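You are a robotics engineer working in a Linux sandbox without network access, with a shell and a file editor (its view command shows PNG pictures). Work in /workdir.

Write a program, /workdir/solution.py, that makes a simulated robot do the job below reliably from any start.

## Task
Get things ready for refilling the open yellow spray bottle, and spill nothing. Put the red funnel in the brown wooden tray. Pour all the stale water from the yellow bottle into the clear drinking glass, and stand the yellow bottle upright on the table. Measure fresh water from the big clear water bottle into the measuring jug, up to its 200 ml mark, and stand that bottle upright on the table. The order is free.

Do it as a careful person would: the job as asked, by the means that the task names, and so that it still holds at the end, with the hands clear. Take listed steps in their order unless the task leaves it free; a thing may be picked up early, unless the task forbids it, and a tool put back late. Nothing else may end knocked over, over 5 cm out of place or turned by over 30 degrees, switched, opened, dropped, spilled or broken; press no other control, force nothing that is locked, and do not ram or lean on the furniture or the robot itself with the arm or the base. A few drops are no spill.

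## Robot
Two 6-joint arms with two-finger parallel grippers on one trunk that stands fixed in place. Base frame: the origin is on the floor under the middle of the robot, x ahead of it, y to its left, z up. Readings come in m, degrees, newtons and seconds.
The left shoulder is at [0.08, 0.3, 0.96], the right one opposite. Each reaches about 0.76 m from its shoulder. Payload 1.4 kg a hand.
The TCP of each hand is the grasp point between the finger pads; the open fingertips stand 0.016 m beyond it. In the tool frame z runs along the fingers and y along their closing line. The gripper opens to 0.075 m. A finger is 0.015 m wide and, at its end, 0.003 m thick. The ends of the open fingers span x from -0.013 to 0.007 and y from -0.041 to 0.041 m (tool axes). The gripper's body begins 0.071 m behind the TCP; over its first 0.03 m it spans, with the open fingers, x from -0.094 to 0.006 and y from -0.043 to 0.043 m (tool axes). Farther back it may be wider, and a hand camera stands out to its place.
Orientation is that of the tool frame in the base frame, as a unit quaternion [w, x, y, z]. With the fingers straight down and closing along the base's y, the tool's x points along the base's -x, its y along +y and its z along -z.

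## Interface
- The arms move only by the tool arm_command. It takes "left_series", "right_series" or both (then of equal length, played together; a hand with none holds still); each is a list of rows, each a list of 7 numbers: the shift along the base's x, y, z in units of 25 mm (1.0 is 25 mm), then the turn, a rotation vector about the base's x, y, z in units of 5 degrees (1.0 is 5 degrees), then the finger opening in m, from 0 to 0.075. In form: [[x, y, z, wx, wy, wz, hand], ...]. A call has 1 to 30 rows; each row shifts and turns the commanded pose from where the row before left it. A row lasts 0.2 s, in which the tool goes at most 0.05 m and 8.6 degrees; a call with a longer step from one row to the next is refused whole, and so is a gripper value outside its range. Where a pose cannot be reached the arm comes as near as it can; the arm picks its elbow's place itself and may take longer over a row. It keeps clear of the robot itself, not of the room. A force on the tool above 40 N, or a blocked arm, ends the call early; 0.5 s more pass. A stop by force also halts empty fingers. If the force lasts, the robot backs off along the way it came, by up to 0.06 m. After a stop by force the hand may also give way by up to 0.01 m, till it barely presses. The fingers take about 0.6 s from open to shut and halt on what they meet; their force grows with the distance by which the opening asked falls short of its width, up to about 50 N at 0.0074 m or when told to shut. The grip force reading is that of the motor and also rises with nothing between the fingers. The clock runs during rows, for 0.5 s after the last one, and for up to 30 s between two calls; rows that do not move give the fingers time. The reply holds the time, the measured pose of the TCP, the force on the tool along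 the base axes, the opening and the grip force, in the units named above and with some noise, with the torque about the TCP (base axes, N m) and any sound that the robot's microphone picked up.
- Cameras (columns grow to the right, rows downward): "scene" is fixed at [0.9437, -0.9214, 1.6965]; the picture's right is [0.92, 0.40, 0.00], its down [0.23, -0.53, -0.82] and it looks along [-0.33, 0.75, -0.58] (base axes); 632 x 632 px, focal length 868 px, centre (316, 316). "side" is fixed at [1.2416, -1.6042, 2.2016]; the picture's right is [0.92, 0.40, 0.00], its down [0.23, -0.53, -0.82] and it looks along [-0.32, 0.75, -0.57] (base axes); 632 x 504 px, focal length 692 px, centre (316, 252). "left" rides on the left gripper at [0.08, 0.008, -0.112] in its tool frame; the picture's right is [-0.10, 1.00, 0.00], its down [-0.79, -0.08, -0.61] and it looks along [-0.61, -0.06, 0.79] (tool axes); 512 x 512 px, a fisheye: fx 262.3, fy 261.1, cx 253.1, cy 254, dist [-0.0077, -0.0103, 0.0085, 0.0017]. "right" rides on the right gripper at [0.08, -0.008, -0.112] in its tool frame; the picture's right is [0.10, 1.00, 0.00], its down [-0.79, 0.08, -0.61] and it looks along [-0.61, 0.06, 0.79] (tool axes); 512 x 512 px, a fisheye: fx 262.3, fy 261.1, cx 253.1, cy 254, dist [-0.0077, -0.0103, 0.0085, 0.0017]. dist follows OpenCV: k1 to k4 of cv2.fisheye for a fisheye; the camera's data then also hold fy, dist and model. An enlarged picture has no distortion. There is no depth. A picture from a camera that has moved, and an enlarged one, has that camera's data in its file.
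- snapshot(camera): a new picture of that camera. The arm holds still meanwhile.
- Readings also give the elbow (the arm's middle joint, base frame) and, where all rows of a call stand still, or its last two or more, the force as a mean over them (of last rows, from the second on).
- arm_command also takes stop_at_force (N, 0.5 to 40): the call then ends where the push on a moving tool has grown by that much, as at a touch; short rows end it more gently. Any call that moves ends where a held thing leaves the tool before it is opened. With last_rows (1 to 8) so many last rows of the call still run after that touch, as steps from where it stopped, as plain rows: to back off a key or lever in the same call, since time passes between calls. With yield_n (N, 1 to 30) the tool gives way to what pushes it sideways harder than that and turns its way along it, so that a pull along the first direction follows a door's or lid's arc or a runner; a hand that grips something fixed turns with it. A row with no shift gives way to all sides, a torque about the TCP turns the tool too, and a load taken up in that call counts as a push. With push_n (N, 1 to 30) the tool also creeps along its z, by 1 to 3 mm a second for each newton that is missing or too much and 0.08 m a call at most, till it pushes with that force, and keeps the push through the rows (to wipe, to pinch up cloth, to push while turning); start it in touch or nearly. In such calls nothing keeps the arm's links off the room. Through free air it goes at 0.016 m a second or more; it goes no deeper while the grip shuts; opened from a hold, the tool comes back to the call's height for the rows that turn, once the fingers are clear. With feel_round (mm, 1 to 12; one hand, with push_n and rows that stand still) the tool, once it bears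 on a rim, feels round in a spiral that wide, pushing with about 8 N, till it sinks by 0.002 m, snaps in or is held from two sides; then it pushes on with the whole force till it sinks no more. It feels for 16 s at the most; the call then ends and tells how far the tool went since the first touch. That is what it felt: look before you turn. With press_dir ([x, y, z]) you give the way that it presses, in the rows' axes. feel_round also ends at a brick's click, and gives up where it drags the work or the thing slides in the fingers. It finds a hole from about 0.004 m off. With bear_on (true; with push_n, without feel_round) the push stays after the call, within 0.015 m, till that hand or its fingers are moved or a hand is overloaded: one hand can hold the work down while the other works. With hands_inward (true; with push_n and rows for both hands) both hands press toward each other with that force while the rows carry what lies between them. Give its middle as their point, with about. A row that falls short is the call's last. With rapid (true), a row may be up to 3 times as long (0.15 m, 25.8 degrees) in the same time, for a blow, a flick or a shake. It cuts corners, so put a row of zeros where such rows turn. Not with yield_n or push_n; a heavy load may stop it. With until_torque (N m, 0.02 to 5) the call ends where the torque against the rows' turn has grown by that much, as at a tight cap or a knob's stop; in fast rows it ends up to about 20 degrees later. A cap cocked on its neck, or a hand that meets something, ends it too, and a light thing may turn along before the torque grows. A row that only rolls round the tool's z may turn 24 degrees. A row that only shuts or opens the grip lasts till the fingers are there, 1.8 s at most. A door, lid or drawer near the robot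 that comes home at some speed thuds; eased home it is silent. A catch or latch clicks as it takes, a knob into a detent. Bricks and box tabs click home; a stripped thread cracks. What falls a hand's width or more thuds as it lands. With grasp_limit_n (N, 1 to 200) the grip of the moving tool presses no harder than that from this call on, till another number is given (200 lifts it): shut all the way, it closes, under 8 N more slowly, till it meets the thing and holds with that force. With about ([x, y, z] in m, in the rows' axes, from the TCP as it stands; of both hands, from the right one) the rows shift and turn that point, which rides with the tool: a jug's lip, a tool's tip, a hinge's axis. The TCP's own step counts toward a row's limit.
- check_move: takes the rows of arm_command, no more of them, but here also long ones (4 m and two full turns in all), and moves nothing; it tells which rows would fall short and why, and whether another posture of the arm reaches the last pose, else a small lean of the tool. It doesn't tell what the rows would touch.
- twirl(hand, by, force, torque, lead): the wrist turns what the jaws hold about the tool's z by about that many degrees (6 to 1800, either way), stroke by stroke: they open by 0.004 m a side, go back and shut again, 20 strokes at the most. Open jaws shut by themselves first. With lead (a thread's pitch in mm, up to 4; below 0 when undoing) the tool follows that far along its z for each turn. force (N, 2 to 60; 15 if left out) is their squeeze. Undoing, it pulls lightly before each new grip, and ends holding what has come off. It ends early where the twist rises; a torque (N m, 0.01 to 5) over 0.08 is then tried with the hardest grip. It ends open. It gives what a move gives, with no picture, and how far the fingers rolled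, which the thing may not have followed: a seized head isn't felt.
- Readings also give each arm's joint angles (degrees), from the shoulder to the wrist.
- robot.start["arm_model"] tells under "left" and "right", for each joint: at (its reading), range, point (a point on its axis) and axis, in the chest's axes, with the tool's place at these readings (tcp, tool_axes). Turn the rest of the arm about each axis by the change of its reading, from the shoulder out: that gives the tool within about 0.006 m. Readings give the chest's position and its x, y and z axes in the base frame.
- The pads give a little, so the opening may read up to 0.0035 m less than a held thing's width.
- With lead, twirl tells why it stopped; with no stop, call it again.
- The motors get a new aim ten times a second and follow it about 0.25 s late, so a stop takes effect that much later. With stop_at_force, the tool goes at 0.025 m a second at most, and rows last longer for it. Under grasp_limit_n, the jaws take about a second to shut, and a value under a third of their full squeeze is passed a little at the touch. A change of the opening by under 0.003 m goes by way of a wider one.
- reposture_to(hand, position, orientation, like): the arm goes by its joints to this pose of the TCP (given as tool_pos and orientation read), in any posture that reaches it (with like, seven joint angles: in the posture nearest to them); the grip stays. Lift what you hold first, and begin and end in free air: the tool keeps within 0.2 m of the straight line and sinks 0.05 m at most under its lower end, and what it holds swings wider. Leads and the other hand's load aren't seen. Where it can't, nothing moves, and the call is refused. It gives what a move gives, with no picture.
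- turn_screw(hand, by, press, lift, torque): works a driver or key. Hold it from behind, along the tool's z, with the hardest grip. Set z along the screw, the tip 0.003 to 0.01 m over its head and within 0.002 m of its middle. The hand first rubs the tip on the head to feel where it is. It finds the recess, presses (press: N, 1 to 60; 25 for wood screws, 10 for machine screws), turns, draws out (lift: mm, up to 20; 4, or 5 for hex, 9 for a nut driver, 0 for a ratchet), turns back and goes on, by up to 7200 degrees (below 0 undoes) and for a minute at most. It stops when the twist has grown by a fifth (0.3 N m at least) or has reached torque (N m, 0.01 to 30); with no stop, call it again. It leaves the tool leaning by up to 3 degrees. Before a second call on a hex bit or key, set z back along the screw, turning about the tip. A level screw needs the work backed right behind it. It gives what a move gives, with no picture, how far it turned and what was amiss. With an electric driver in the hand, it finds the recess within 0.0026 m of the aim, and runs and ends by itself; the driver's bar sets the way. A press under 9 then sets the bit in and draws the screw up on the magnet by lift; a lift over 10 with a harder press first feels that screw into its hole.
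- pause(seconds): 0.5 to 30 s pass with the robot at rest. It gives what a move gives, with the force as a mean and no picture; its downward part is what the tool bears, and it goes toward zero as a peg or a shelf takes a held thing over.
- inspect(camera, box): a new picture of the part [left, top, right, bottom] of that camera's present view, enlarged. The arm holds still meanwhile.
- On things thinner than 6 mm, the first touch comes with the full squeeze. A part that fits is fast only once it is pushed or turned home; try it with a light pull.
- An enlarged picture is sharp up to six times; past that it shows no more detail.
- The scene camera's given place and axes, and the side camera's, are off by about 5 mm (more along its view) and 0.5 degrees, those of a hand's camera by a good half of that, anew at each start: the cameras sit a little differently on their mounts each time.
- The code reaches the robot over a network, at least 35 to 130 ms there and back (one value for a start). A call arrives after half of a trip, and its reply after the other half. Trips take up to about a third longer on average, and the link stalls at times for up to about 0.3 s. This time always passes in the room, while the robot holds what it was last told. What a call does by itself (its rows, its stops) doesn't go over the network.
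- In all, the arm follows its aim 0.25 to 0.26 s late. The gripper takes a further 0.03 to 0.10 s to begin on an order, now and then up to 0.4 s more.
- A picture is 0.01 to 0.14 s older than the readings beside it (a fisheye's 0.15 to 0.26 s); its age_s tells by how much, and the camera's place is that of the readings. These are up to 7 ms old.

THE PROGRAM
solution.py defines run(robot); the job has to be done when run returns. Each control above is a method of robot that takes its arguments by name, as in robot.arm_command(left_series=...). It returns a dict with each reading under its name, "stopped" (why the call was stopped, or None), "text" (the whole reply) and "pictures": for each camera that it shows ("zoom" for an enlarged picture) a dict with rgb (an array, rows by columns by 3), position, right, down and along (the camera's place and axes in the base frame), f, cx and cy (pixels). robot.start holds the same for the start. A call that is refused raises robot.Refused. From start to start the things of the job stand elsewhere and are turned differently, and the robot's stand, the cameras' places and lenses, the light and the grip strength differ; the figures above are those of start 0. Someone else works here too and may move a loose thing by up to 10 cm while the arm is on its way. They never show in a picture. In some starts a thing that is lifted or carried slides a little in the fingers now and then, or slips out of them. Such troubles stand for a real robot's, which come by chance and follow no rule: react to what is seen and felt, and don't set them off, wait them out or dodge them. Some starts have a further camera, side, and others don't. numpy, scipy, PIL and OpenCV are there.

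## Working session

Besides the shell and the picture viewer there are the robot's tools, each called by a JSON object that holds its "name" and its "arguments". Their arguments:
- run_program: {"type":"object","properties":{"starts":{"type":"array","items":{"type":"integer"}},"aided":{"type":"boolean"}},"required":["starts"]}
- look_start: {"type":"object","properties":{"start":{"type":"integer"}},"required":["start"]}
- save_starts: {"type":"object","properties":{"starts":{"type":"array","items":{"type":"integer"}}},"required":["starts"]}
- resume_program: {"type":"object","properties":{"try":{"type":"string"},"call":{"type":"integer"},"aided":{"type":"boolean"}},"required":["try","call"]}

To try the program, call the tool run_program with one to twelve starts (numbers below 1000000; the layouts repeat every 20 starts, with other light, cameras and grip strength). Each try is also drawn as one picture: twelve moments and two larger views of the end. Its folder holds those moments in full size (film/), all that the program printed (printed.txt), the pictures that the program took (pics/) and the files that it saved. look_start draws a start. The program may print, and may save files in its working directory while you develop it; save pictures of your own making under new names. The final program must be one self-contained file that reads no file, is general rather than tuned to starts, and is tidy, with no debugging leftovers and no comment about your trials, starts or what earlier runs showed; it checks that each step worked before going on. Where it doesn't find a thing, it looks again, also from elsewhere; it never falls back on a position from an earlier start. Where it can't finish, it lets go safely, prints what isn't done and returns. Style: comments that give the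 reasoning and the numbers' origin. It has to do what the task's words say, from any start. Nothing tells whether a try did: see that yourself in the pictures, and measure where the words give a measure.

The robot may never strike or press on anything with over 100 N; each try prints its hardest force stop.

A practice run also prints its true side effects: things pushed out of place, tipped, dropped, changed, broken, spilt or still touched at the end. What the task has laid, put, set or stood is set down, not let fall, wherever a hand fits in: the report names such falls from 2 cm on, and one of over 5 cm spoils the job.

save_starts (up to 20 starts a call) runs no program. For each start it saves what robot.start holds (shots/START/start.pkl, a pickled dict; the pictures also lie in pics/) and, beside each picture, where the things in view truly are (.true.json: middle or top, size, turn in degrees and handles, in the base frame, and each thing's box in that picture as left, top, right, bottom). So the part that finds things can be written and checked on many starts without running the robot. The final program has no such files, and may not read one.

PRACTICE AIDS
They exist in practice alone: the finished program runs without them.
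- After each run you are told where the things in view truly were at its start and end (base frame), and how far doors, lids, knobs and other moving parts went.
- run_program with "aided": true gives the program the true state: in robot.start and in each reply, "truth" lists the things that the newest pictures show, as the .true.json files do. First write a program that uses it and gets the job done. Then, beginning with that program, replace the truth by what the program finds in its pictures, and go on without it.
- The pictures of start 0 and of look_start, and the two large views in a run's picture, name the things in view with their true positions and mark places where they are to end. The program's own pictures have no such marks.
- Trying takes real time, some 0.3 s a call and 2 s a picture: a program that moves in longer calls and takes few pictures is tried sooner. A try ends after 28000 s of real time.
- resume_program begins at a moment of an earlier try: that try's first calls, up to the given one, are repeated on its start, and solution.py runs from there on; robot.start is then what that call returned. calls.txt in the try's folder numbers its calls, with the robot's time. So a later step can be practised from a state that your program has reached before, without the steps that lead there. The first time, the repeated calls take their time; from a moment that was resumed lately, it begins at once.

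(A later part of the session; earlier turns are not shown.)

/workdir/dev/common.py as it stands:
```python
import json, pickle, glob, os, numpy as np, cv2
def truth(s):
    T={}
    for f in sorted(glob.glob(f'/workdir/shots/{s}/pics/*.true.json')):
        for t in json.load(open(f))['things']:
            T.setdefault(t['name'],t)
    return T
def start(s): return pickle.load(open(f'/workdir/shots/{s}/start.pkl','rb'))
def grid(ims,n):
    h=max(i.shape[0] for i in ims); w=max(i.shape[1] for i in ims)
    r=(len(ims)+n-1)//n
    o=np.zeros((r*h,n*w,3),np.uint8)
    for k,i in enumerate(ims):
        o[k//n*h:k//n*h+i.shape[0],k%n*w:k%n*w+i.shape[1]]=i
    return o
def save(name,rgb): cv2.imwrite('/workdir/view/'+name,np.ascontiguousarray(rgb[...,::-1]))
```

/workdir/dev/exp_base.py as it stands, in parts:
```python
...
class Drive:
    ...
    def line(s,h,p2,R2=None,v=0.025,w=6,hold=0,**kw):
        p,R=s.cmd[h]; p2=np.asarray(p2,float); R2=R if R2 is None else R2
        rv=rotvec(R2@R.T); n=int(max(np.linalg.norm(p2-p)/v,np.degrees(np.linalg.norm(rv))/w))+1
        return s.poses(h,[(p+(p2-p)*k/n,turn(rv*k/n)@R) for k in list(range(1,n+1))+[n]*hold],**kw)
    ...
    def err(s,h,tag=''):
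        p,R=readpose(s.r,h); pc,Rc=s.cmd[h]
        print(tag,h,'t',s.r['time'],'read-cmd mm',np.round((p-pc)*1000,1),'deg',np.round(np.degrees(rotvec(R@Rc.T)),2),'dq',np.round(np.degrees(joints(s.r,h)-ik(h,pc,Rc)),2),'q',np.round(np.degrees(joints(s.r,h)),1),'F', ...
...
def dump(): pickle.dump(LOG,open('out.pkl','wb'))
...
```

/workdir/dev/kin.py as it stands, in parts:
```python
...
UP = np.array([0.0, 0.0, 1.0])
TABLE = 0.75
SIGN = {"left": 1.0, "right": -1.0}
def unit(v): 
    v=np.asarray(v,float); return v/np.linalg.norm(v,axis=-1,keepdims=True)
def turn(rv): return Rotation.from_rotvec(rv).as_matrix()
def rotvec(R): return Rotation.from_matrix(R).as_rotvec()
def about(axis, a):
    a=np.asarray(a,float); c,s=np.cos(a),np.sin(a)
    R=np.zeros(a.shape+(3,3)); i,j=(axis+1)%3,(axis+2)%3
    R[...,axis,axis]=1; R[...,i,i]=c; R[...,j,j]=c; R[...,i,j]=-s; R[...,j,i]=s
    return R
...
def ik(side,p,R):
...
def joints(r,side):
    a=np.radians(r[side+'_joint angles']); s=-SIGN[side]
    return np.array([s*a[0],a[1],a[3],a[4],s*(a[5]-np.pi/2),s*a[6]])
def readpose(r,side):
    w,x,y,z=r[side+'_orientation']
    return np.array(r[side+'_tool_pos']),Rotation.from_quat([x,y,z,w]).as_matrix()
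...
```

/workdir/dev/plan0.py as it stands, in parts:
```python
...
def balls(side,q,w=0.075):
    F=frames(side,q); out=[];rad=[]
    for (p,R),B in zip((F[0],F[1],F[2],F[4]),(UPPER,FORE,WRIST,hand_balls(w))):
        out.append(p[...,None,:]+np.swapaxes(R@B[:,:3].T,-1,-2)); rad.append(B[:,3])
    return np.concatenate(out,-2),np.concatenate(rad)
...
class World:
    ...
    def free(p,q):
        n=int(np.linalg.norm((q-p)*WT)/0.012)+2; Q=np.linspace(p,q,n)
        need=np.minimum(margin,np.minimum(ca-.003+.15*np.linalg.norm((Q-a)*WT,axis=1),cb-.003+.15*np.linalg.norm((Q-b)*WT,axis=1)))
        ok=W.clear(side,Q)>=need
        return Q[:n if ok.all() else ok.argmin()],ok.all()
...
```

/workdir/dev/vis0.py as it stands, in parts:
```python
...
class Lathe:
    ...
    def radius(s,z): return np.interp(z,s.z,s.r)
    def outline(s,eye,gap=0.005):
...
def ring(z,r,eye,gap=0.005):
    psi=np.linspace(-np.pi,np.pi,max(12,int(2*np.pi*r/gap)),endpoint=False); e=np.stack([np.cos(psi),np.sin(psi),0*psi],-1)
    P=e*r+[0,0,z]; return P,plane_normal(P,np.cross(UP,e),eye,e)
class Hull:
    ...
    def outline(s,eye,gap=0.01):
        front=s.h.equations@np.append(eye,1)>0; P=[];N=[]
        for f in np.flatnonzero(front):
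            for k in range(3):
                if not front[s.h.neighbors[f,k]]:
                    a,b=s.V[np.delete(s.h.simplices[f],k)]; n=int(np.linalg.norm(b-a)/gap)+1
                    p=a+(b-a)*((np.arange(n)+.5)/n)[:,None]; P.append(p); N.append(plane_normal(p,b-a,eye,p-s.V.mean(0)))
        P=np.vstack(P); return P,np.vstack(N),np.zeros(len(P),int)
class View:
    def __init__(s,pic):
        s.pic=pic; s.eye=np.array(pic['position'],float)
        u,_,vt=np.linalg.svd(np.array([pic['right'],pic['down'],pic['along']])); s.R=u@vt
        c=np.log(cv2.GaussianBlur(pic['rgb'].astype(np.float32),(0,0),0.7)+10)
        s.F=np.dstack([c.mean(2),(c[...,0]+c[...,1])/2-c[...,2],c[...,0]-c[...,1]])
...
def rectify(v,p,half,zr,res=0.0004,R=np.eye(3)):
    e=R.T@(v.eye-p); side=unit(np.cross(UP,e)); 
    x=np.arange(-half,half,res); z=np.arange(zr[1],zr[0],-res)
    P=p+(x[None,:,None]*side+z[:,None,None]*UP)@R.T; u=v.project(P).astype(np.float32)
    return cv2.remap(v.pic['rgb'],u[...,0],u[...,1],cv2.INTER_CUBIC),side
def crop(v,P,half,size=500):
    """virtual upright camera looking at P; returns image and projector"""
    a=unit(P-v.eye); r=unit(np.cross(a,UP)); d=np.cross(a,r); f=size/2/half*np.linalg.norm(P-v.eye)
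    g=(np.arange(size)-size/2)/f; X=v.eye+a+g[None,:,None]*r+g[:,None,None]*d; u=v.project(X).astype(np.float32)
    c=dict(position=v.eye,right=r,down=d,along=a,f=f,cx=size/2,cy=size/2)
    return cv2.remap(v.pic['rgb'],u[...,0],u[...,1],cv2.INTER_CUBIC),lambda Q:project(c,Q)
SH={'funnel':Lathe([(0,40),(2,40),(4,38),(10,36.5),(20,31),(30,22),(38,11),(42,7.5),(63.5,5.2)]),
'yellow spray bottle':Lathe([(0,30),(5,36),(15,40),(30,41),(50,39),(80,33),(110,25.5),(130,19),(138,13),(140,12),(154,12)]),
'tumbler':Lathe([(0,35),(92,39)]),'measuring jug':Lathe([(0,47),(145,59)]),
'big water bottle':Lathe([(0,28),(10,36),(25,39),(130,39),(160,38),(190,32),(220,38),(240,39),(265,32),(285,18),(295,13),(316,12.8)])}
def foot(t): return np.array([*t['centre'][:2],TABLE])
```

View /workdir/view/a.png

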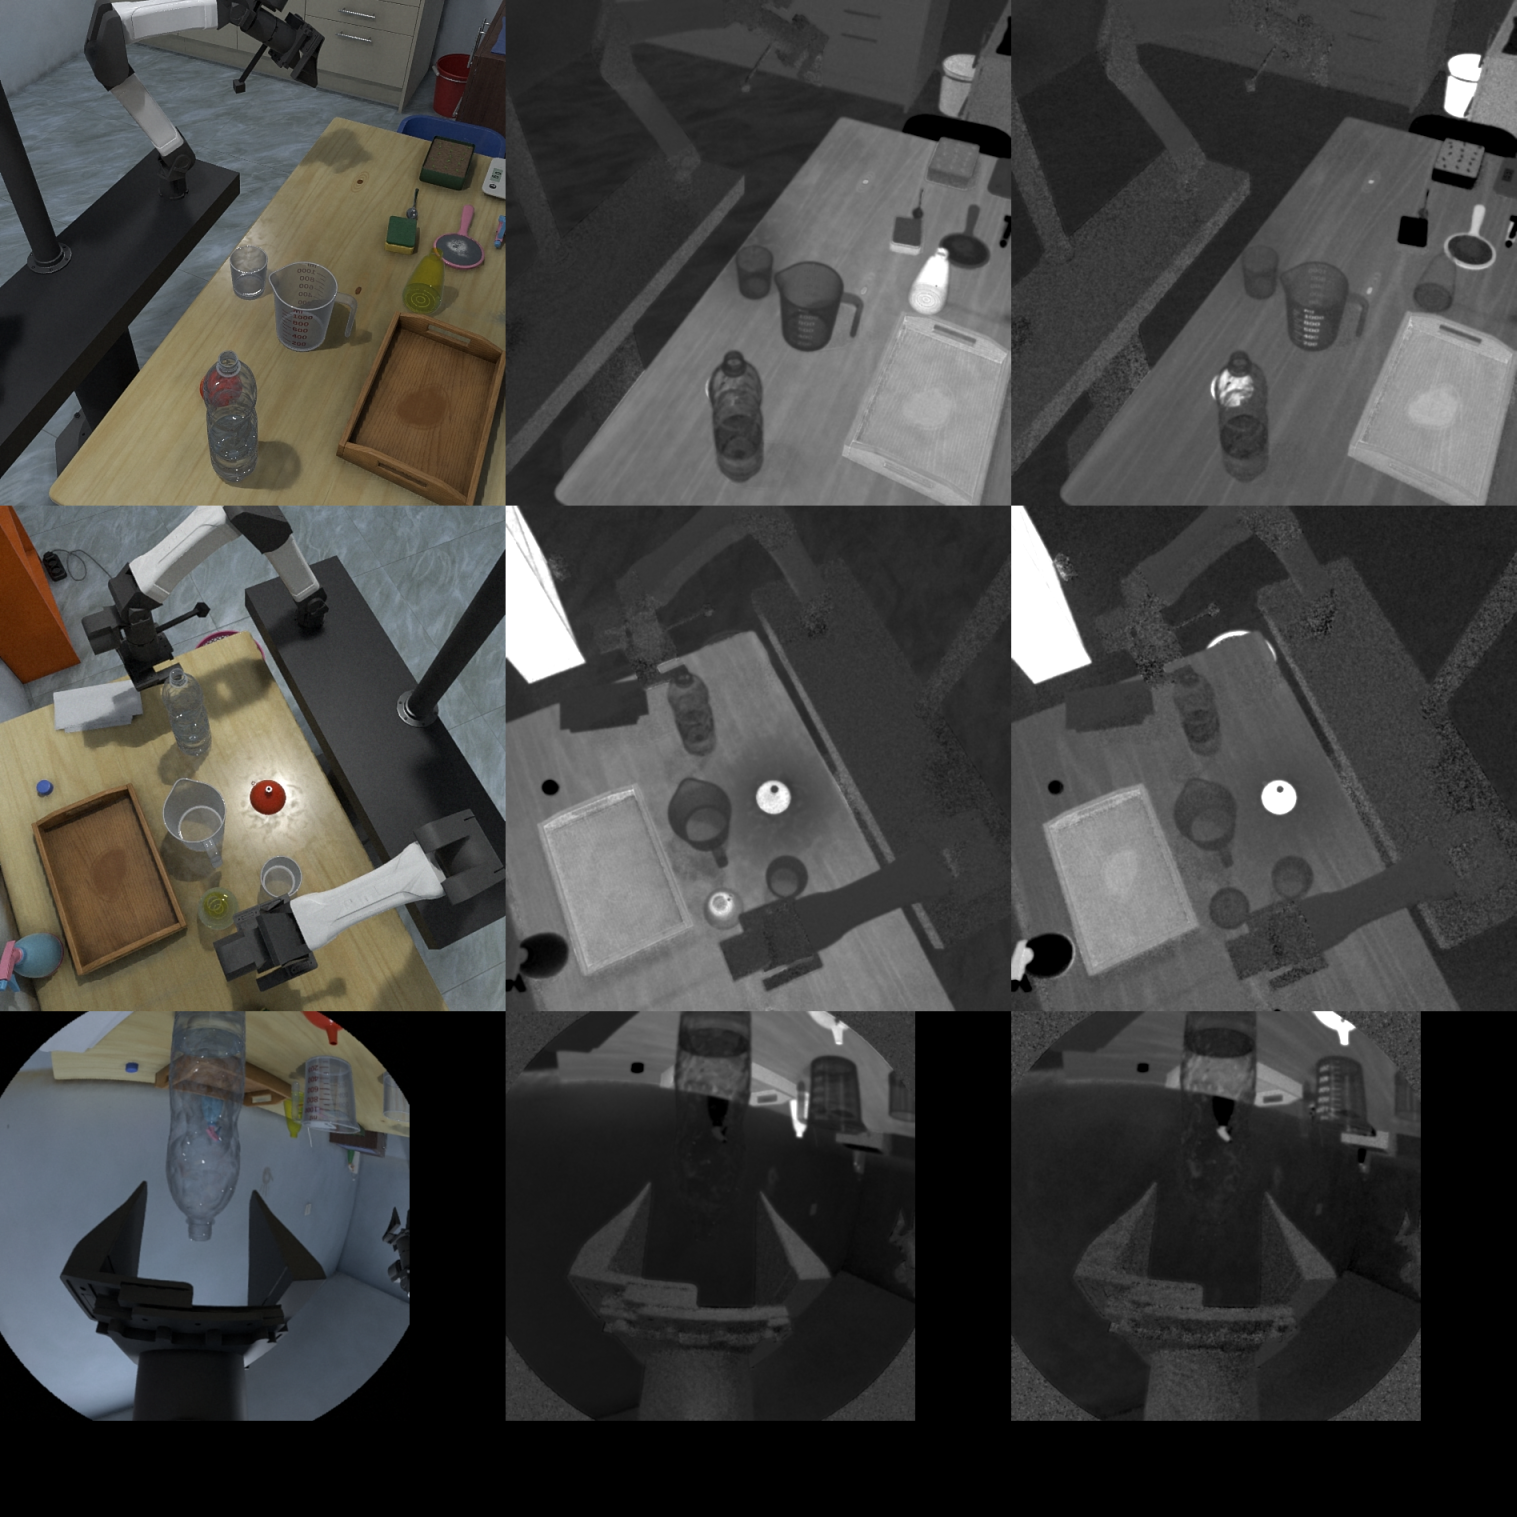

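View /workdir/view/b.png

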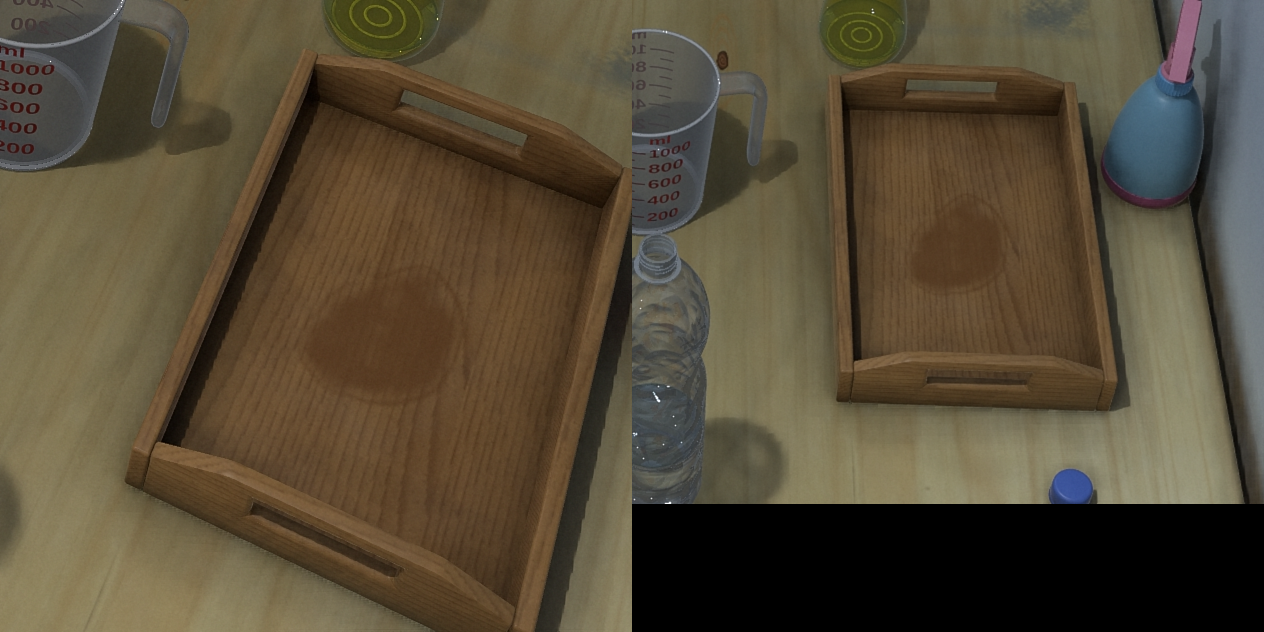

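```bash
cd /workdir/dev; cat > vis1.py <<'EOF'
from kin import *
from vis0 import Lathe,Hull,ring,plane_normal,crop,rectify
class Body:
    def __init__(s,p,R=np.eye(3)): s.p,s.R=np.array(p,float),np.array(R,float)
    def move(s,d): s.p=s.p+d[:3]; s.R=turn(d[3:])@s.R
    def copy(s):
        import copy; return copy.copy(s)
def box(x,y,z): return [(a,b,c) for a in x for b in y for c in z]
SH={'funnel':Lathe([(0,40),(2,40),(4,38),(10,36.5),(20,31),(30,22),(38,11),(42,7.5),(63.5,5.2)]),
'yellow':Lathe([(0,30),(5,36),(15,40),(30,41),(50,39),(80,33),(110,25.5),(130,19),(138,13),(140,12),(154,12)]),
'glass':Lathe([(0,35),(92,39)],[(91,38)]),'jug':Lathe([(0,47),(145,59)],[(144,58.5)]),
'bottle':Lathe([(0,28),(10,36),(25,39),(130,39),(160,38),(190,32),(220,38),(240,39),(265,32),(285,18),(295,13),(316,12.8)]),
'tray':Hull(box((-.155,.155),(-.105,.105),[0])+box((-.159,.159),(-.109,.109),[.045])+box((-.16,.16),(-.05,.05),[.062])),
'beam':Hull(box((-.08,.16),(-.43,.43),(.8,.86)))}
TINT={'funnel':(0,0,2.5),'yellow':(0,2.5,-2.5),'glass':(0,-5,0),'jug':(0,-5,0),'bottle':(0,-5,0),'tray':(0,0,5),'beam':(-2,0,0)}
class Thing(Body):
    def __init__(s,name,p,R=np.eye(3)): super().__init__(p,R); s.name=name; s.shape=SH[name]; s.tint=np.array(TINT[name],np.float32)
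    def contour(s,eye,gap=0.005):
        e=(eye-s.p)@s.R; P,N,K=s.shape.outline(e,gap)
        for z,r in getattr(s.shape,'rims',()):
            p,n=ring(z,r,e,gap); P,N,K=np.vstack([P,p]),np.vstack([N,n]),np.append(K,np.ones(len(p),int))
        return s.p+P@s.R.T,N@s.R.T,K
def camera_of(pic):
    u,_,vt=np.linalg.svd(np.array([pic['right'],pic['down'],pic['along']]).T); return Body(pic['position'],u@vt)
WEIGHT=np.array([1,2.0,1.5],np.float32)
class View:
    def __init__(s,pic,cam=None,hide=None):
        s.pic=pic; s.cam=cam or camera_of(pic); s.hide=hide; s.fish=pic.get('model')=='fisheye'
        c=np.log(cv2.GaussianBlur(pic['rgb'].astype(np.float32),(0,0),0.8)+12)
        s.F=np.dstack([c.mean(2),(c[...,0]+c[...,1])/2-c[...,2],c[...,0]-c[...,1]]); s.maps={}
    @property
    def eye(s): return s.cam.p
    def project(s,P): return project(dict(s.pic,position=s.cam.p,right=s.cam.R[:,0],down=s.cam.R[:,1],along=s.cam.R[:,2]),P)
    def sample(s,P,F=None):
        u=s.project(P).astype(np.float32); return cv2.remap(s.F if F is None else F,u[...,0],u[...,1],cv2.INTER_LINEAR,borderMode=cv2.BORDER_REPLICATE)
    def sees(s,P):
        u=s.project(P); H,W=s.F.shape[:2]; d=unit(P-s.eye)
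        ok=(u>3).all(-1)&(u[...,0]<W-4)&(u[...,1]<H-4)&(d@s.cam.R[:,2]>0.47)
        if s.hide is not None:
            C,r=s.hide; C=C-s.eye; t=np.clip(d@C.T,0,np.linalg.norm(P-s.eye,axis=-1)[...,None])
            ok&=((C*C).sum(-1)-2*t*(d@C.T)+t*t>r*r).all(-1)
        return ok
    def pixel(s,P):
        d=P-s.eye; n=np.linalg.norm(d,axis=-1)
        return n/s.pic['f']*(1 if s.fish else np.abs(d@s.cam.R[:,2]/n)**1.5)
    def peaks(s,thing,reach,gap=0.005):
        """for each contour point the three best edge offsets along its normal and their strengths"""
        P,N,K=thing.contour(s.eye,gap); k=s.sees(P); P,N,K=P[k],N[k],K[k]
        if len(P)<6: return None
        px=np.maximum(s.pixel(P),0.0004); px0=np.median(px); n=int(min(reach/px0,40))+4
        off=np.arange(-n,n+1)*px[:,None]
        F=s.sample(P[:,None]+off[...,None]*N[:,None])
        G=np.zeros_like(F); G[:,1:-1]=F[:,:-2]-F[:,2:]
        edge=np.linalg.norm(G*WEIGHT,axis=-1)+np.clip(G@thing.tint,-.3,.6)*0.4
        w=int(np.clip(round(0.002/px0),2,4)); L=F@np.array([1,-.7,0],np.float32)
        ridge=np.zeros_like(L); ridge[:,w:-w]=L[:,w:-w]-np.maximum(L[:,:-2*w],L[:,2*w:])*.5-(L[:,:-2*w]+L[:,2*w:])*.25
        A=np.maximum(np.where(K[:,None]==1,2*ridge,edge),0)
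        top=np.zeros(A.shape,bool); top[:,1:-1]=(A[:,1:-1]>A[:,:-2])&(A[:,1:-1]>=A[:,2:])
        idx=np.argsort(-(A*top),1)[:,:6]; idx=np.clip(idx,1,2*n-1); rows=np.arange(len(P))[:,None]
        a,b,c=A[rows,idx-1],A[rows,idx],A[rows,idx+1]
        S=(idx-n+np.clip((a-c)/(2*(a-2*b+c)-1e-9),-.5,.5))*px[:,None]
        b=b*top[rows,idx]
        return P,N,K,px,S,b*b/(b*b+0.12**2)
    def fitness(s,thing):
        o=s.peaks(thing,0.003)
        if o is None: return 0.,0
        P,N,K,px,S,A=o; tol=np.hypot(px,0.001)[:,None]
        return (A*np.exp(-.5*(S/tol)**2)).max(1).mean(),len(P)
    def edge_maps(s,blur):
        if blur not in s.maps:
            F=cv2.GaussianBlur(s.F,(0,0),max(.3,blur*.3))*WEIGHT; k=max(1,blur*.5)
            gx,gy=cv2.Sobel(F,-1,1,0,scale=k/4),cv2.Sobel(F,-1,0,1,scale=k/4)
            xx,yy,xy=(gx*gx).sum(2),(gy*gy).sum(2),(gx*gy).sum(2); M=[]
            for a in np.arange(8)*np.pi/8:
                e=np.maximum((xx-yy)*np.float32(np.cos(2*a))+2*xy*np.float32(np.sin(2*a))-0.3*(xx+yy),0); e=e/(e+0.1**2)
                r=int(round(blur*.7)); e=cv2.dilate(e,cv2.getStructuringElement(cv2.MORPH_ELLIPSE,(2*r+1,)*2))
                M.append(cv2.GaussianBlur(e,(0,0),max(.5,blur*.5)))
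            s.maps[blur]=np.array(M),cv2.GaussianBlur(s.F,(0,0),max(.5,blur*.5))
        return s.maps[blur]
    def match(s,thing,P,N,K,tol):
        """P, N: (candidates, points, 3); evidence for each point, 0 where unseen"""
        px=float(np.median(s.pixel(P[len(P)//2]))); M,F=s.edge_maps(int(np.clip(round(tol/px),1,12)))
        u=s.project(P); t=s.project(P+np.cross(N,unit(P-s.eye))*0.001)-u
        n=s.project(P+N*(0.003+tol))-u
        b=np.round((np.arctan2(t[...,1],t[...,0])+np.pi/2)*8/np.pi).astype(int)%8
        H,W=F.shape[:2]
        def at(v): return np.clip(v[...,1]+.5,0,H-1).astype(int),np.clip(v[...,0]+.5,0,W-1).astype(int)
        C=F@thing.tint; e=M[(b,)+at(u)]; col=np.clip(C[at(u-n)]-C[at(u+n)],-.5,1)
        return np.where(K==1,e,.5*(e+col)),s.sees(P)
def fit(pairs,slack,reach,anchor=None):
    bodies=list(slack); col={id(b):6*i for i,b in enumerate(bodies)}
    sig=np.concatenate([slack[b] for b in bodies]); free=sig>0; total=np.zeros(len(sig)) if anchor is None else anchor
    for reach in (reach,max(reach/2,.002),max(reach/4,.002)):
        J=[];px=[];S=[];A=[]
        for v,t in pairs:
            o=v.peaks(t,reach*1.5)
            if o is None: continue
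            P,N=o[:2]; j=np.zeros((len(P),len(sig)))
            for b,g in ((t,1),(v.cam,-1)):
                if id(b) in col: j[:,col[id(b)]:col[id(b)]+6]=g*np.hstack([N,np.cross(P-b.p,N)])
            J.append(j[:,free]); px.append(o[3]); S.append(o[4]); A.append(o[5])
        if not J: return None
        J,px,S,A=np.vstack(J),np.concatenate(px),np.vstack(S),np.vstack(A); d=np.zeros(free.sum())
        for s in np.geomspace(reach*.6,max(reach*.12,.0004),7):
            tol=np.hypot(s,px*.8); w=A*np.exp(-.5*((S-(J@d)[:,None])/tol[:,None])**2); sw=w.sum(1)+1e-9
            W=sw/(sw+.2)/(2*tol)**2; H=J.T@(J*W[:,None])+np.diag(sig[free]**-2)
            d=np.linalg.solve(H,J.T@(W*(w*S).sum(1)/sw)-total[free]/sig[free]**2)
        step=np.zeros(len(sig)); step[free]=d; total=total+step
        for b in bodies: b.move(step[col[id(b)]:][:6])
    return total
def aim(view,things,span,rolls=(0,),tol=None):
    """coarse search for the camera's pointing error"""
    cs=[(t,)+t.contour(view.eye,.01) for t in things]; cs=[(t,P[k],N[k],K[k]) for t,P,N,K in cs for k in [view.sees(P)] if k.sum()>5]
    step=span/12; g=np.arange(-12,13)*step
    rv=np.array([(a,b,c) for a in g for b in g for c in rolls]); Rs=turn(rv@view.cam.R.T); sc=0; n=0
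    for t,P,N,K in cs:
        e,ok=view.match(t,view.eye+(P-view.eye)@Rs,N@Rs,K,step*.7*np.linalg.norm(P.mean(0)-view.eye))
        sc=sc+np.where(ok,e,.15).sum(1)/len(P)**.5; n+=len(P)**.5
    if not n: return 0
    sc=sc/n-.03*((rv/span)**2).sum(1); i=sc.argmax(); view.cam.R=Rs[i]@view.cam.R; return sc[i]
NAMES={'funnel':'funnel','yellow':'yellow spray bottle','glass':'tumbler','jug':'measuring jug','bottle':'big water bottle','tray':'tray'}
def true_things(T):
    o={}
    for k,n in NAMES.items():
        if n in T:
            t=T[n]; c=np.array(t.get('centre',t.get('top'))); R=about(2,np.radians(t['yaw']))
            z=t.get('foot_top_z',[.75])[0]
            o[k]=Thing(k,np.array([c[0],c[1],z])-R[:,0]*{'jug':.0135,'funnel':.0055}.get(k,0),R)
    return o
def overlay(v,things,im=None,pr=None,r=1):
    im=v.pic['rgb'].copy() if im is None else im; pr=pr or v.project
    for t in things:
        P,N,K=t.contour(v.eye); k=v.sees(P)
        for u,kk in zip(pr(P[k]),K[k]):
            if np.abs(u).max()<5000: cv2.circle(im,tuple(u.round().astype(int)),r,(255,0,255) if kk else (0,255,0),-1)
    return im
def closeup(v,t,size=400,others=()):
    h=getattr(t.shape,'height',.3); im,pr=crop(v,t.p+t.R[:,2]*(h/2 if t.name!='tray' else 0),max(h*.62,.075),size); return overlay(v,[t,*others],im,pr,0 if size<350 else 1)
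EOF
cat > t3.py <<'EOF'
from common import *; from vis1 import *
import time
np.set_printoptions(precision=2,suppress=True,linewidth=170)
L=pickle.load(open('/workdir/runs/004_start19/out.pkl','rb')); T=true_things(truth(19)); beam=Thing('beam',[0,0,0])
ims=[]
for k in (0,7):
    v=View(L[k]['pic']); c0=v.cam.copy(); t0=time.time(); print(aim(v,list(T.values()),.03),time.time()-t0)
    vs=[v]+[View(L[k+j]['pic'],v.cam) for j in range(1,7)]
    fit([(w,t) for w in vs for t in T.values()],{v.cam:[.01]*3+[.01]*3},.005); print(time.time()-t0)
    print((v.cam.p-c0.p)*1000,np.degrees(rotvec(v.cam.R@c0.R.T)),[(n,np.round(w.fitness(T[n])[0],2)) for n,w in zip(T,vs[1:])])
    ims+=[closeup(w,T[n],320) for n,w in zip(('funnel','yellow','glass','bottle','jug','tray'),vs[1:])]
save('a.png',grid(ims,4))
EOF
python3 t3.py
```

```text
0.7703164664904276 0.10753798484802246
0.2302241325378418
[ 1.73  3.19 -2.94] [-0.13  0.04  0.02] [('funnel', np.float64(0.61)), ('yellow', np.float64(0.71)), ('glass', np.float64(0.84)), ('jug', np.float64(0.48)), ('bottle', np.float64(0.0)), ('tray', np.float64(0.65))]
0.8510789116223653 0.09564042091369629
0.21075439453125
[-0.94 -4.33 -3.46] [-0.1   0.04  0.31] [('funnel', np.float64(0.79)), ('yellow', np.float64(0.63)), ('glass', np.float64(0.85)), ('jug', np.float64(0.32)), ('bottle', np.float64(0.69)), ('tray', np.float64(0.56))]
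```

View /workdir/view/a.png

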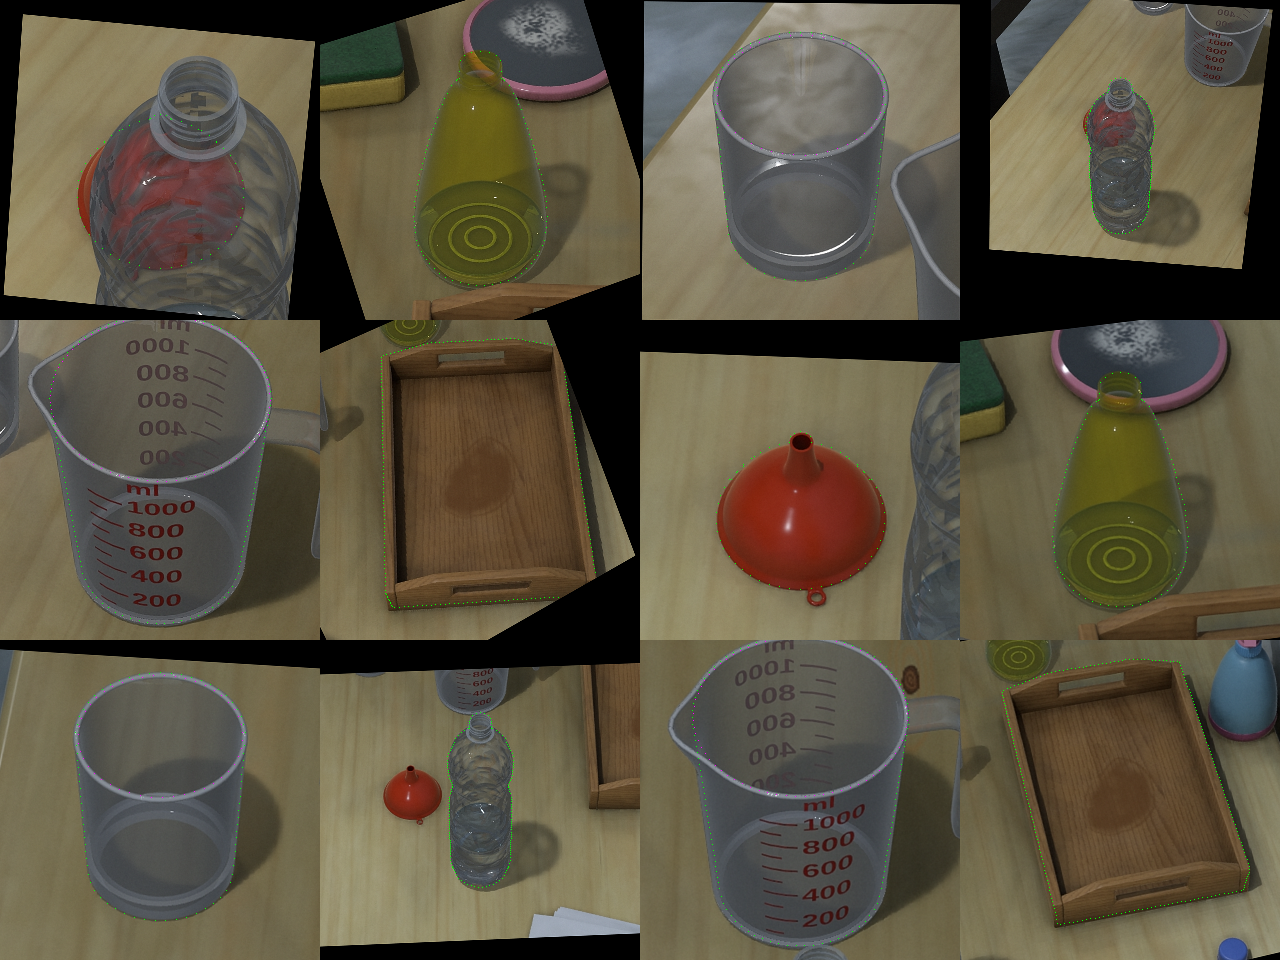

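```bash
cd /workdir/dev; cat > t4.py <<'EOF'
from common import *; from vis1 import *; import vis1
exec(open('plan0.py').read())
np.set_printoptions(precision=1,suppress=True,linewidth=190)
def hide_for(r,own=None):
    C=[];R=[]
    for h in SIGN:
        c,rad=balls(h,joints(r,h),r[h+'_gripper_width'])
        if h==own: k=np.r_[12:24,28:len(rad)]; c,rad=c[k],rad[k]
        C.append(c);R.append(rad)
    return np.vstack(C),np.concatenate(R)
groups=[]
L=pickle.load(open('/workdir/runs/004_start19/out.pkl','rb')); T=true_things(truth(19))
for k in (0,7):
    v=View(L[k]['pic']); aim(v,list(T.values()),.03); groups.append(([v]+[View(L[k+j]['pic'],v.cam) for j in range(1,7)],T,None,None))
O=pickle.load(open('/workdir/runs/002_start1/out.pkl','rb')); T1=true_things(truth(1))
for cam,k in (('scene',1),('side',6)):
    v=View(start(1)['pictures'][cam],hide=hide_for(start(1))); aim(v,list(T1.values()),.03); groups.append(([v]+[View(O[k+j]['pictures']['zoom'],v.cam,hide_for(O[0])) for j in range(5)],T1,None,None))
for k in range(14,len(L),2):
    e=L[k]; v=View(e['pic'],hide=hide_for(e['r'],e['cam'])); c0=v.cam.copy(); s=aim(v,list(T.values()),.12,rolls=(-.04,0,.04))
    groups.append(([v,View(L[k+1]['pic'],v.cam,v.hide)],T,e,c0))
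def fitall(reach):
    for vs,T,e,c0 in groups: fit([(w,t) for w in vs for t in T.values()],{vs[0].cam:[.01]*3+[.03]*3},reach)
fitall(.012); fitall(.004)
def total(n,tol=.0008):
    s=0;m=0
    for vs,T,e,c0 in groups:
        for v in vs[1:] if e is None else vs:
            o=v.peaks(T[n],.003,.004)
            if o is not None:
                P,N,K,px,S,A=o; w=np.clip(.0006/px,0,1); s+=(w*(A*np.exp(-.5*(S/np.hypot(px*.7,tol)[:,None])**2)).max(1)).sum(); m+=w.sum()
    return s/m
def resid(n):
    Z=[];S_=[];W=[]
    for vs,T,e,c0 in groups:
        for v in vs[1:] if e is None else vs:
            o=v.peaks(T[n],.003,.002)
            if o is not None:
                P,N,K,px,S,A=o; w=A*np.exp(-.5*(S/.002)**2); i=w.argmax(1); r=np.arange(len(i)); k=(K==0)&(np.abs(N[:,2])<.85)&(w.max(1)>.2)
                Z.append(P[k,2]-TABLE); S_.append((S[r,i]/np.hypot(N[:,0],N[:,1]))[k]); W.append((w.max(1)*np.clip(.0006/px,0,1))[k])
    return map(np.concatenate,(Z,S_,W))
ZS={'funnel':[0,2,4,10,16,22,28,33,37,41,50,63.5],'yellow':[0,3,8,16,28,45,70,100,118,128,135,139,154],'glass':[0,92],'jug':[0,145],'bottle':[0,4,12,25,60,100,135,155,170,180,190,200,212,228,245,260,275,286,293,316]}
for n,z in ZS.items(): SH[n].__init__([(a,SH[n].radius(a/1000)*1000) for a in z],SH[n].rims*1000)
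SH['jug'].r[:]=[.0495,.0595]
for it in range(5):
    for n in ZS:
        sh=SH[n]; Z,S,W=resid(n); B=np.array([np.interp(Z,sh.z,e) for e in np.eye(len(sh.z))]).T
        d=np.linalg.solve(B.T@(B*W[:,None])+np.eye(len(sh.z))*1.,B.T@(W*S)); sh.r+=d
    fitall(.003)
for n in ZS: print(n,round(total(n),3),[(float(round(z*1000,1)),float(round(r*1000,1))) for z,r in zip(SH[n].z,SH[n].r)])
ims=[]
for vs,T,e,c0 in groups[4:]:
    v=vs[0]; h=e['cam']; p,R=readpose(e['r'],h); D=v.cam.R@c0.R.T; pt=v.cam.p+D@(p-c0.p); q=joints(e['r'],h)
    print(h,'q',np.degrees(q),'dTCP',(pt-p)*1000,'rot(tool)',np.degrees(R.T@rotvec(D)),'dq',np.degrees(ik(h,pt,D@R)-q))
    n=[k for k in NAMES if NAMES[k]==e['tag']][0]; ims.append(closeup(vs[1],T[n],400))
save('a.png',grid([ims[i] for i in (0,2,3,4,8,9,10,13)],4))
pickle.dump([[(v.pic,v.cam.p,v.cam.R) for v in g[0]] for g in groups],open('groups.pkl','wb'))
EOF
time python3 t4.py
```

```text
funnel 0.744 [(0.0, 40.2), (2.0, 38.2), (4.0, 36.8), (10.0, 35.1), (16.0, 31.8), (22.0, 28.0), (28.0, 22.0), (33.0, 16.1), (37.0, 10.7), (41.0, 7.2), (50.0, 6.0), (63.5, 4.1)]
yellow 0.614 [(0.0, 29.1), (3.0, 34.2), (8.0, 37.3), (16.0, 40.0), (28.0, 38.4), (45.0, 36.9), (70.0, 33.3), (100.0, 27.3), (118.0, 22.8), (128.0, 19.8), (135.0, 16.4), (139.0, 11.8), (154.0, 12.5)]
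glass 0.626 [(0.0, 34.9), (92.0, 39.8)]
jug 0.512 [(0.0, 49.7), (145.0, 60.0)]
bottle 0.691 [(0.0, 24.6), (4.0, 30.9), (12.0, 36.3), (25.0, 38.9), (60.0, 38.9), (100.0, 39.0), (135.0, 38.9), (155.0, 38.1), (170.0, 36.8), (180.0, 34.9), (190.0, 33.7), (200.0, 34.4), (212.0, 36.1), (228.0, 37.8), (245.0, 37.4), (260.0, 34.2), (275.0, 27.5), (286.0, 20.4), (293.0, 15.6), (316.0, 11.8)]
right q [ 42.7 -60.5 167.6  -4.2  30.7   6.6] dTCP [-2.6  3.1 -2.1] rot(tool) [-2.1 -0.6 -2.8] dq [ 0.6 -1.3  1.2 -0.9 -1.5 -3.2]
right q [-24.3 -45.  168.9 -18.1 -61.2 -16.5] dTCP [-6.3  2.7  1.8] rot(tool) [-2.  -1.6 -2. ] dq [-1.6 -1.   1.2 -1.4 -4.1 -1.2]
right q [  2.4 -22.4 143.   -7.7 -28.2  -7.2] dTCP [-4.3  1.4  0.3] rot(tool) [-2.1 -0.8 -1.9] dq [-0.7 -0.7  1.  -0.7 -2.9 -2. ]
right q [ -8.6  19.2  90.   61.6 -58.4 -75.9] dTCP [-2.6 -0.4  8.9] rot(tool) [ 0.1 -2.7 -2. ] dq [-1.  -1.1  0.7  0.8 -2.8 -2.9]
right q [ -0.8   4.7 136.   21.4 -52.4 -64.4] dTCP [-1.2  1.1  5.1] rot(tool) [-0.1 -2.4 -1.8] dq [-0.9 -0.9  1.  -0.6 -2.7 -1.9]
right q [ -1.3  11.6 150.5 -22.8 -56.5 -46.1] dTCP [-2.9  1.6  4.9] rot(tool) [-1.1 -1.9 -2. ] dq [-0.5 -0.6  0.7 -0.4 -2.4 -1.9]
right q [ 32.3  21.5 154.8 -78.4 -33.4  -1.4] dTCP [-8.7 -3.1 -3.6] rot(tool) [-1.5  0.1 -4.7] dq [ 0.4  0.2  2.  -2.1 -1.1 -4.7]
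right q [ 38.9  22.4 142.5 -58.7 -22.   -7. ] dTCP [-7.3 -7.4 -5.9] rot(tool) [-1.  -1.7 -3.1] dq [-0.6  1.6  3.4 -6.8 -1.8 -2.5]
left q [ -6.5  20.1 152.9 -75.  -26.8  -5.4] dTCP [-17.8   1.9  -1.8] rot(tool) [ 1.  -3.5 -1.8] dq [  0.3   3.4   5.6 -13.    0.9  -0.1]
left q [ -1.2  23.9 126.2 -37.1 -11.6  -4.9] dTCP [-13.5  -2.1   5.7] rot(tool) [ 1.  -2.7 -0.5] dq [ 0.1 -2.4  5.5 -5.9  1.   0. ]
left q [ 32.2   2.  153.3  33.5  63.6 101.2] dTCP [-3.2  0.3  5.5] rot(tool) [-0.3 -0.8  1.4] dq [ 1.3 -0.9 -0.1  3.5  0.7  4.2]
left q [ 25.4   4.9 141.8  50.9  57.1 111.4] dTCP [-2.6  3.1  4.9] rot(tool) [-0.9 -0.7  1.4] dq [ 1.7 -1.   0.3  2.3  0.4  3.6]
left q [ -61.5   33.5  100.1   61.2  -74.3 -101.5] dTCP [-6.9  0.   6.9] rot(tool) [ 0.5 -1.1 -2. ] dq [-1.3 -0.6  0.3  4.  -0.9 -5.8]
left q [ 22.    7.8 150.9 -30.6  72.4  35.5] dTCP [-6.5  1.   6.2] rot(tool) [-0.2 -1.   0.8] dq [ 1.  -2.2  1.6 -0.5  1.3 -0. ]
real	0m14.972s
user	0m13.378s
sys	0m2.310s
```

View /workdir/view/a.png

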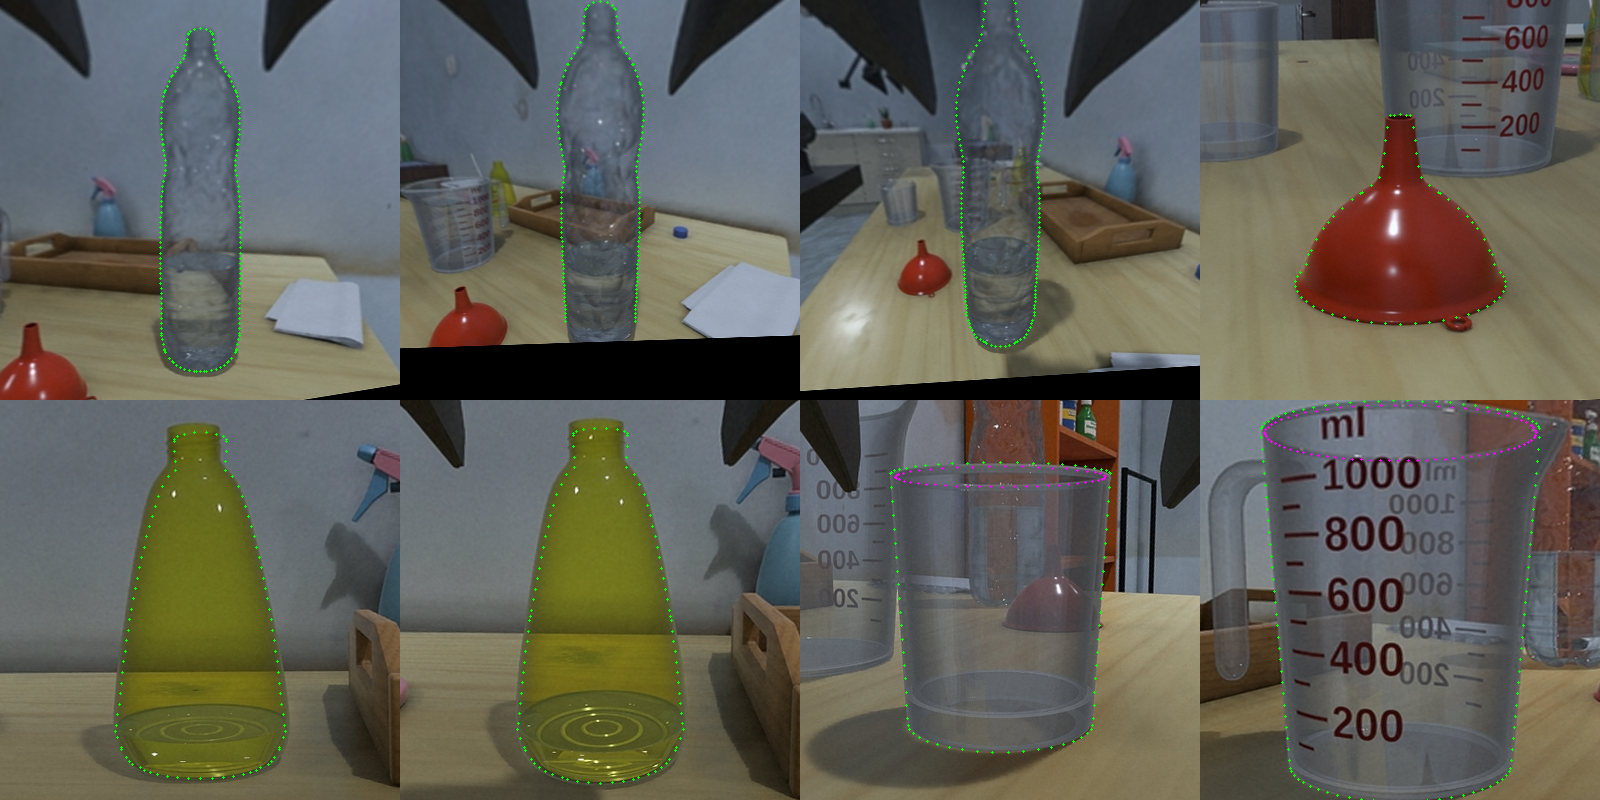

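```bash
cd /workdir/dev; cat > t5.py <<'EOF'
from common import *; from vis1 import *
from scipy.optimize import minimize
np.set_printoptions(precision=4,suppress=True,linewidth=190)
G=pickle.load(open('groups.pkl','rb')); T=true_things(truth(19)); T1=true_things(truth(1))
V=[[View(pic,Body(p,R)) for pic,p,R in g] for g in G]
def sc(vs,t,tol):
    s=0
    for v in vs:
        o=v.peaks(t,.006,.004)
        if o is not None: P,N,K,px,S,A=o; s+=(A*np.exp(-.5*(S/np.hypot(px*.7,tol)[:,None])**2)).max(1).mean()
    return s
vs=[V[0][6],V[1][6],V[0][0],V[1][0]]+[V[i][0] for i in (4,5,6,7,10,11)]+[V[i][1] for i in (10,11)]
def f(p,tol):
    a0,b0,a1,b1,h,a2,b2=p
    T['tray'].shape=Hull(box((-a0,a0),(-b0,b0),[0])+box((-a1,a1),(-b1,b1),[h])+box((-a2,a2),(-b2,b2),[.062])); return -sc(vs,T['tray'],tol)
p=np.array([.155,.105,.159,.109,.045,.16,.05])
for tol in (.002,.001):
    r=minimize(f,p,args=(tol,),method='Nelder-Mead',options=dict(initial_simplex=p+np.vstack([np.zeros(7),np.eye(7)*.003]),xatol=2e-4,fatol=.002)); p=r.x; print(p,r.fun/len(vs))
# beam on all start pictures, cameras calibrated on the true things
exec(open('plan0.py').read())
def hide_for(r):
    B=[balls(h,joints(r,h)) for h in SIGN]; return np.vstack([b[0] for b in B]),np.concatenate([b[1] for b in B])
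SH['tray']=T['tray'].shape; SH['jug'].r[:]=[.0497,.06]
bv=[];err=[]
for s in range(20):
    S=start(s); Ts=true_things(truth(s))
    for c in ('scene','side'):
        v=View(S['pictures'][c],hide=hide_for(S)); c0=v.cam.copy(); aim(v,list(Ts.values()),.03); fit([(v,t) for t in Ts.values()],{v.cam:[.006]*3+[.01]*3},.005); bv.append(v)
        err.append(np.r_[(v.cam.p-c0.p)@c0.R*1000,np.degrees(rotvec(v.cam.R@c0.R.T)@c0.R)])
print('camera err rms',np.sqrt((np.array(err)**2).mean(0)),np.abs(err).max(0))
beam=Thing('beam',[0,0,0])
def f(p,tol):
    beam.shape=Hull(box(p[:2],(-p[2],p[2]),p[3:])); return -sc(bv,beam,tol)
p=np.array([-.08,.16,.43,.8,.86])
for tol in (.003,.0015):
    r=minimize(f,p,args=(tol,),method='Nelder-Mead',options=dict(initial_simplex=p+np.vstack([np.zeros(5),np.eye(5)*.004]),xatol=3e-4,fatol=.02)); p=r.x; print(p,r.fun/len(bv))
ims=[]
for g,n in ((13,'yellow'),(12,'yellow'),(17,'jug')):
    v=V[g][1]; t=T[n]
    if n=='yellow': v.cam.p=v.cam.p+[.004,0,0]; fit([(v,t)],{v.cam:[.02]*3+[.03]*3},.004)
    im,side=rectify(v,t.p,.11 if n=='jug' else .05,(-.02,.165),.0002)
    for z in range(0,161,10): cv2.line(im,(0,int((165-z)*5)),(12 if z%50 else 30,int((165-z)*5)),(255,255,255),1)
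    for x in range(0,im.shape[1],50): cv2.line(im,(x,0),(x,12),(255,255,255),1)
    pr=lambda P:(lambda X:np.stack([im.shape[1]/2+(X-t.p)@side*5000,(.165-X[:,2]+TABLE)*5000],-1))(v.eye+(P-v.eye)*(((t.p-v.eye)@np.cross(side,UP))/((P-v.eye)@np.cross(side,UP)))[:,None])
    ims.append(overlay(v,[t],im,pr))
save('a.png',np.hstack([ims[0],ims[2]]))
EOF
time python3 t5.py
```

```text
[0.1583 0.107  0.1592 0.1097 0.0459 0.1594 0.0442] -0.6584599646012484
[0.1586 0.1069 0.1584 0.1098 0.0456 0.1593 0.0443] -0.5752828043031158
camera err rms [3.2007 3.955  5.0138 0.2739 0.2678 0.2453] [ 7.5708  9.3798 12.9715  0.617   0.5915  0.6569]
[-0.0772  0.1627  0.4322  0.7941  0.8576] -0.8516970319610607
[-0.0776  0.1625  0.4321  0.7936  0.8571] -0.7948852694650554
real	0m20.528s
user	0m18.608s
sys	0m2.115s
```

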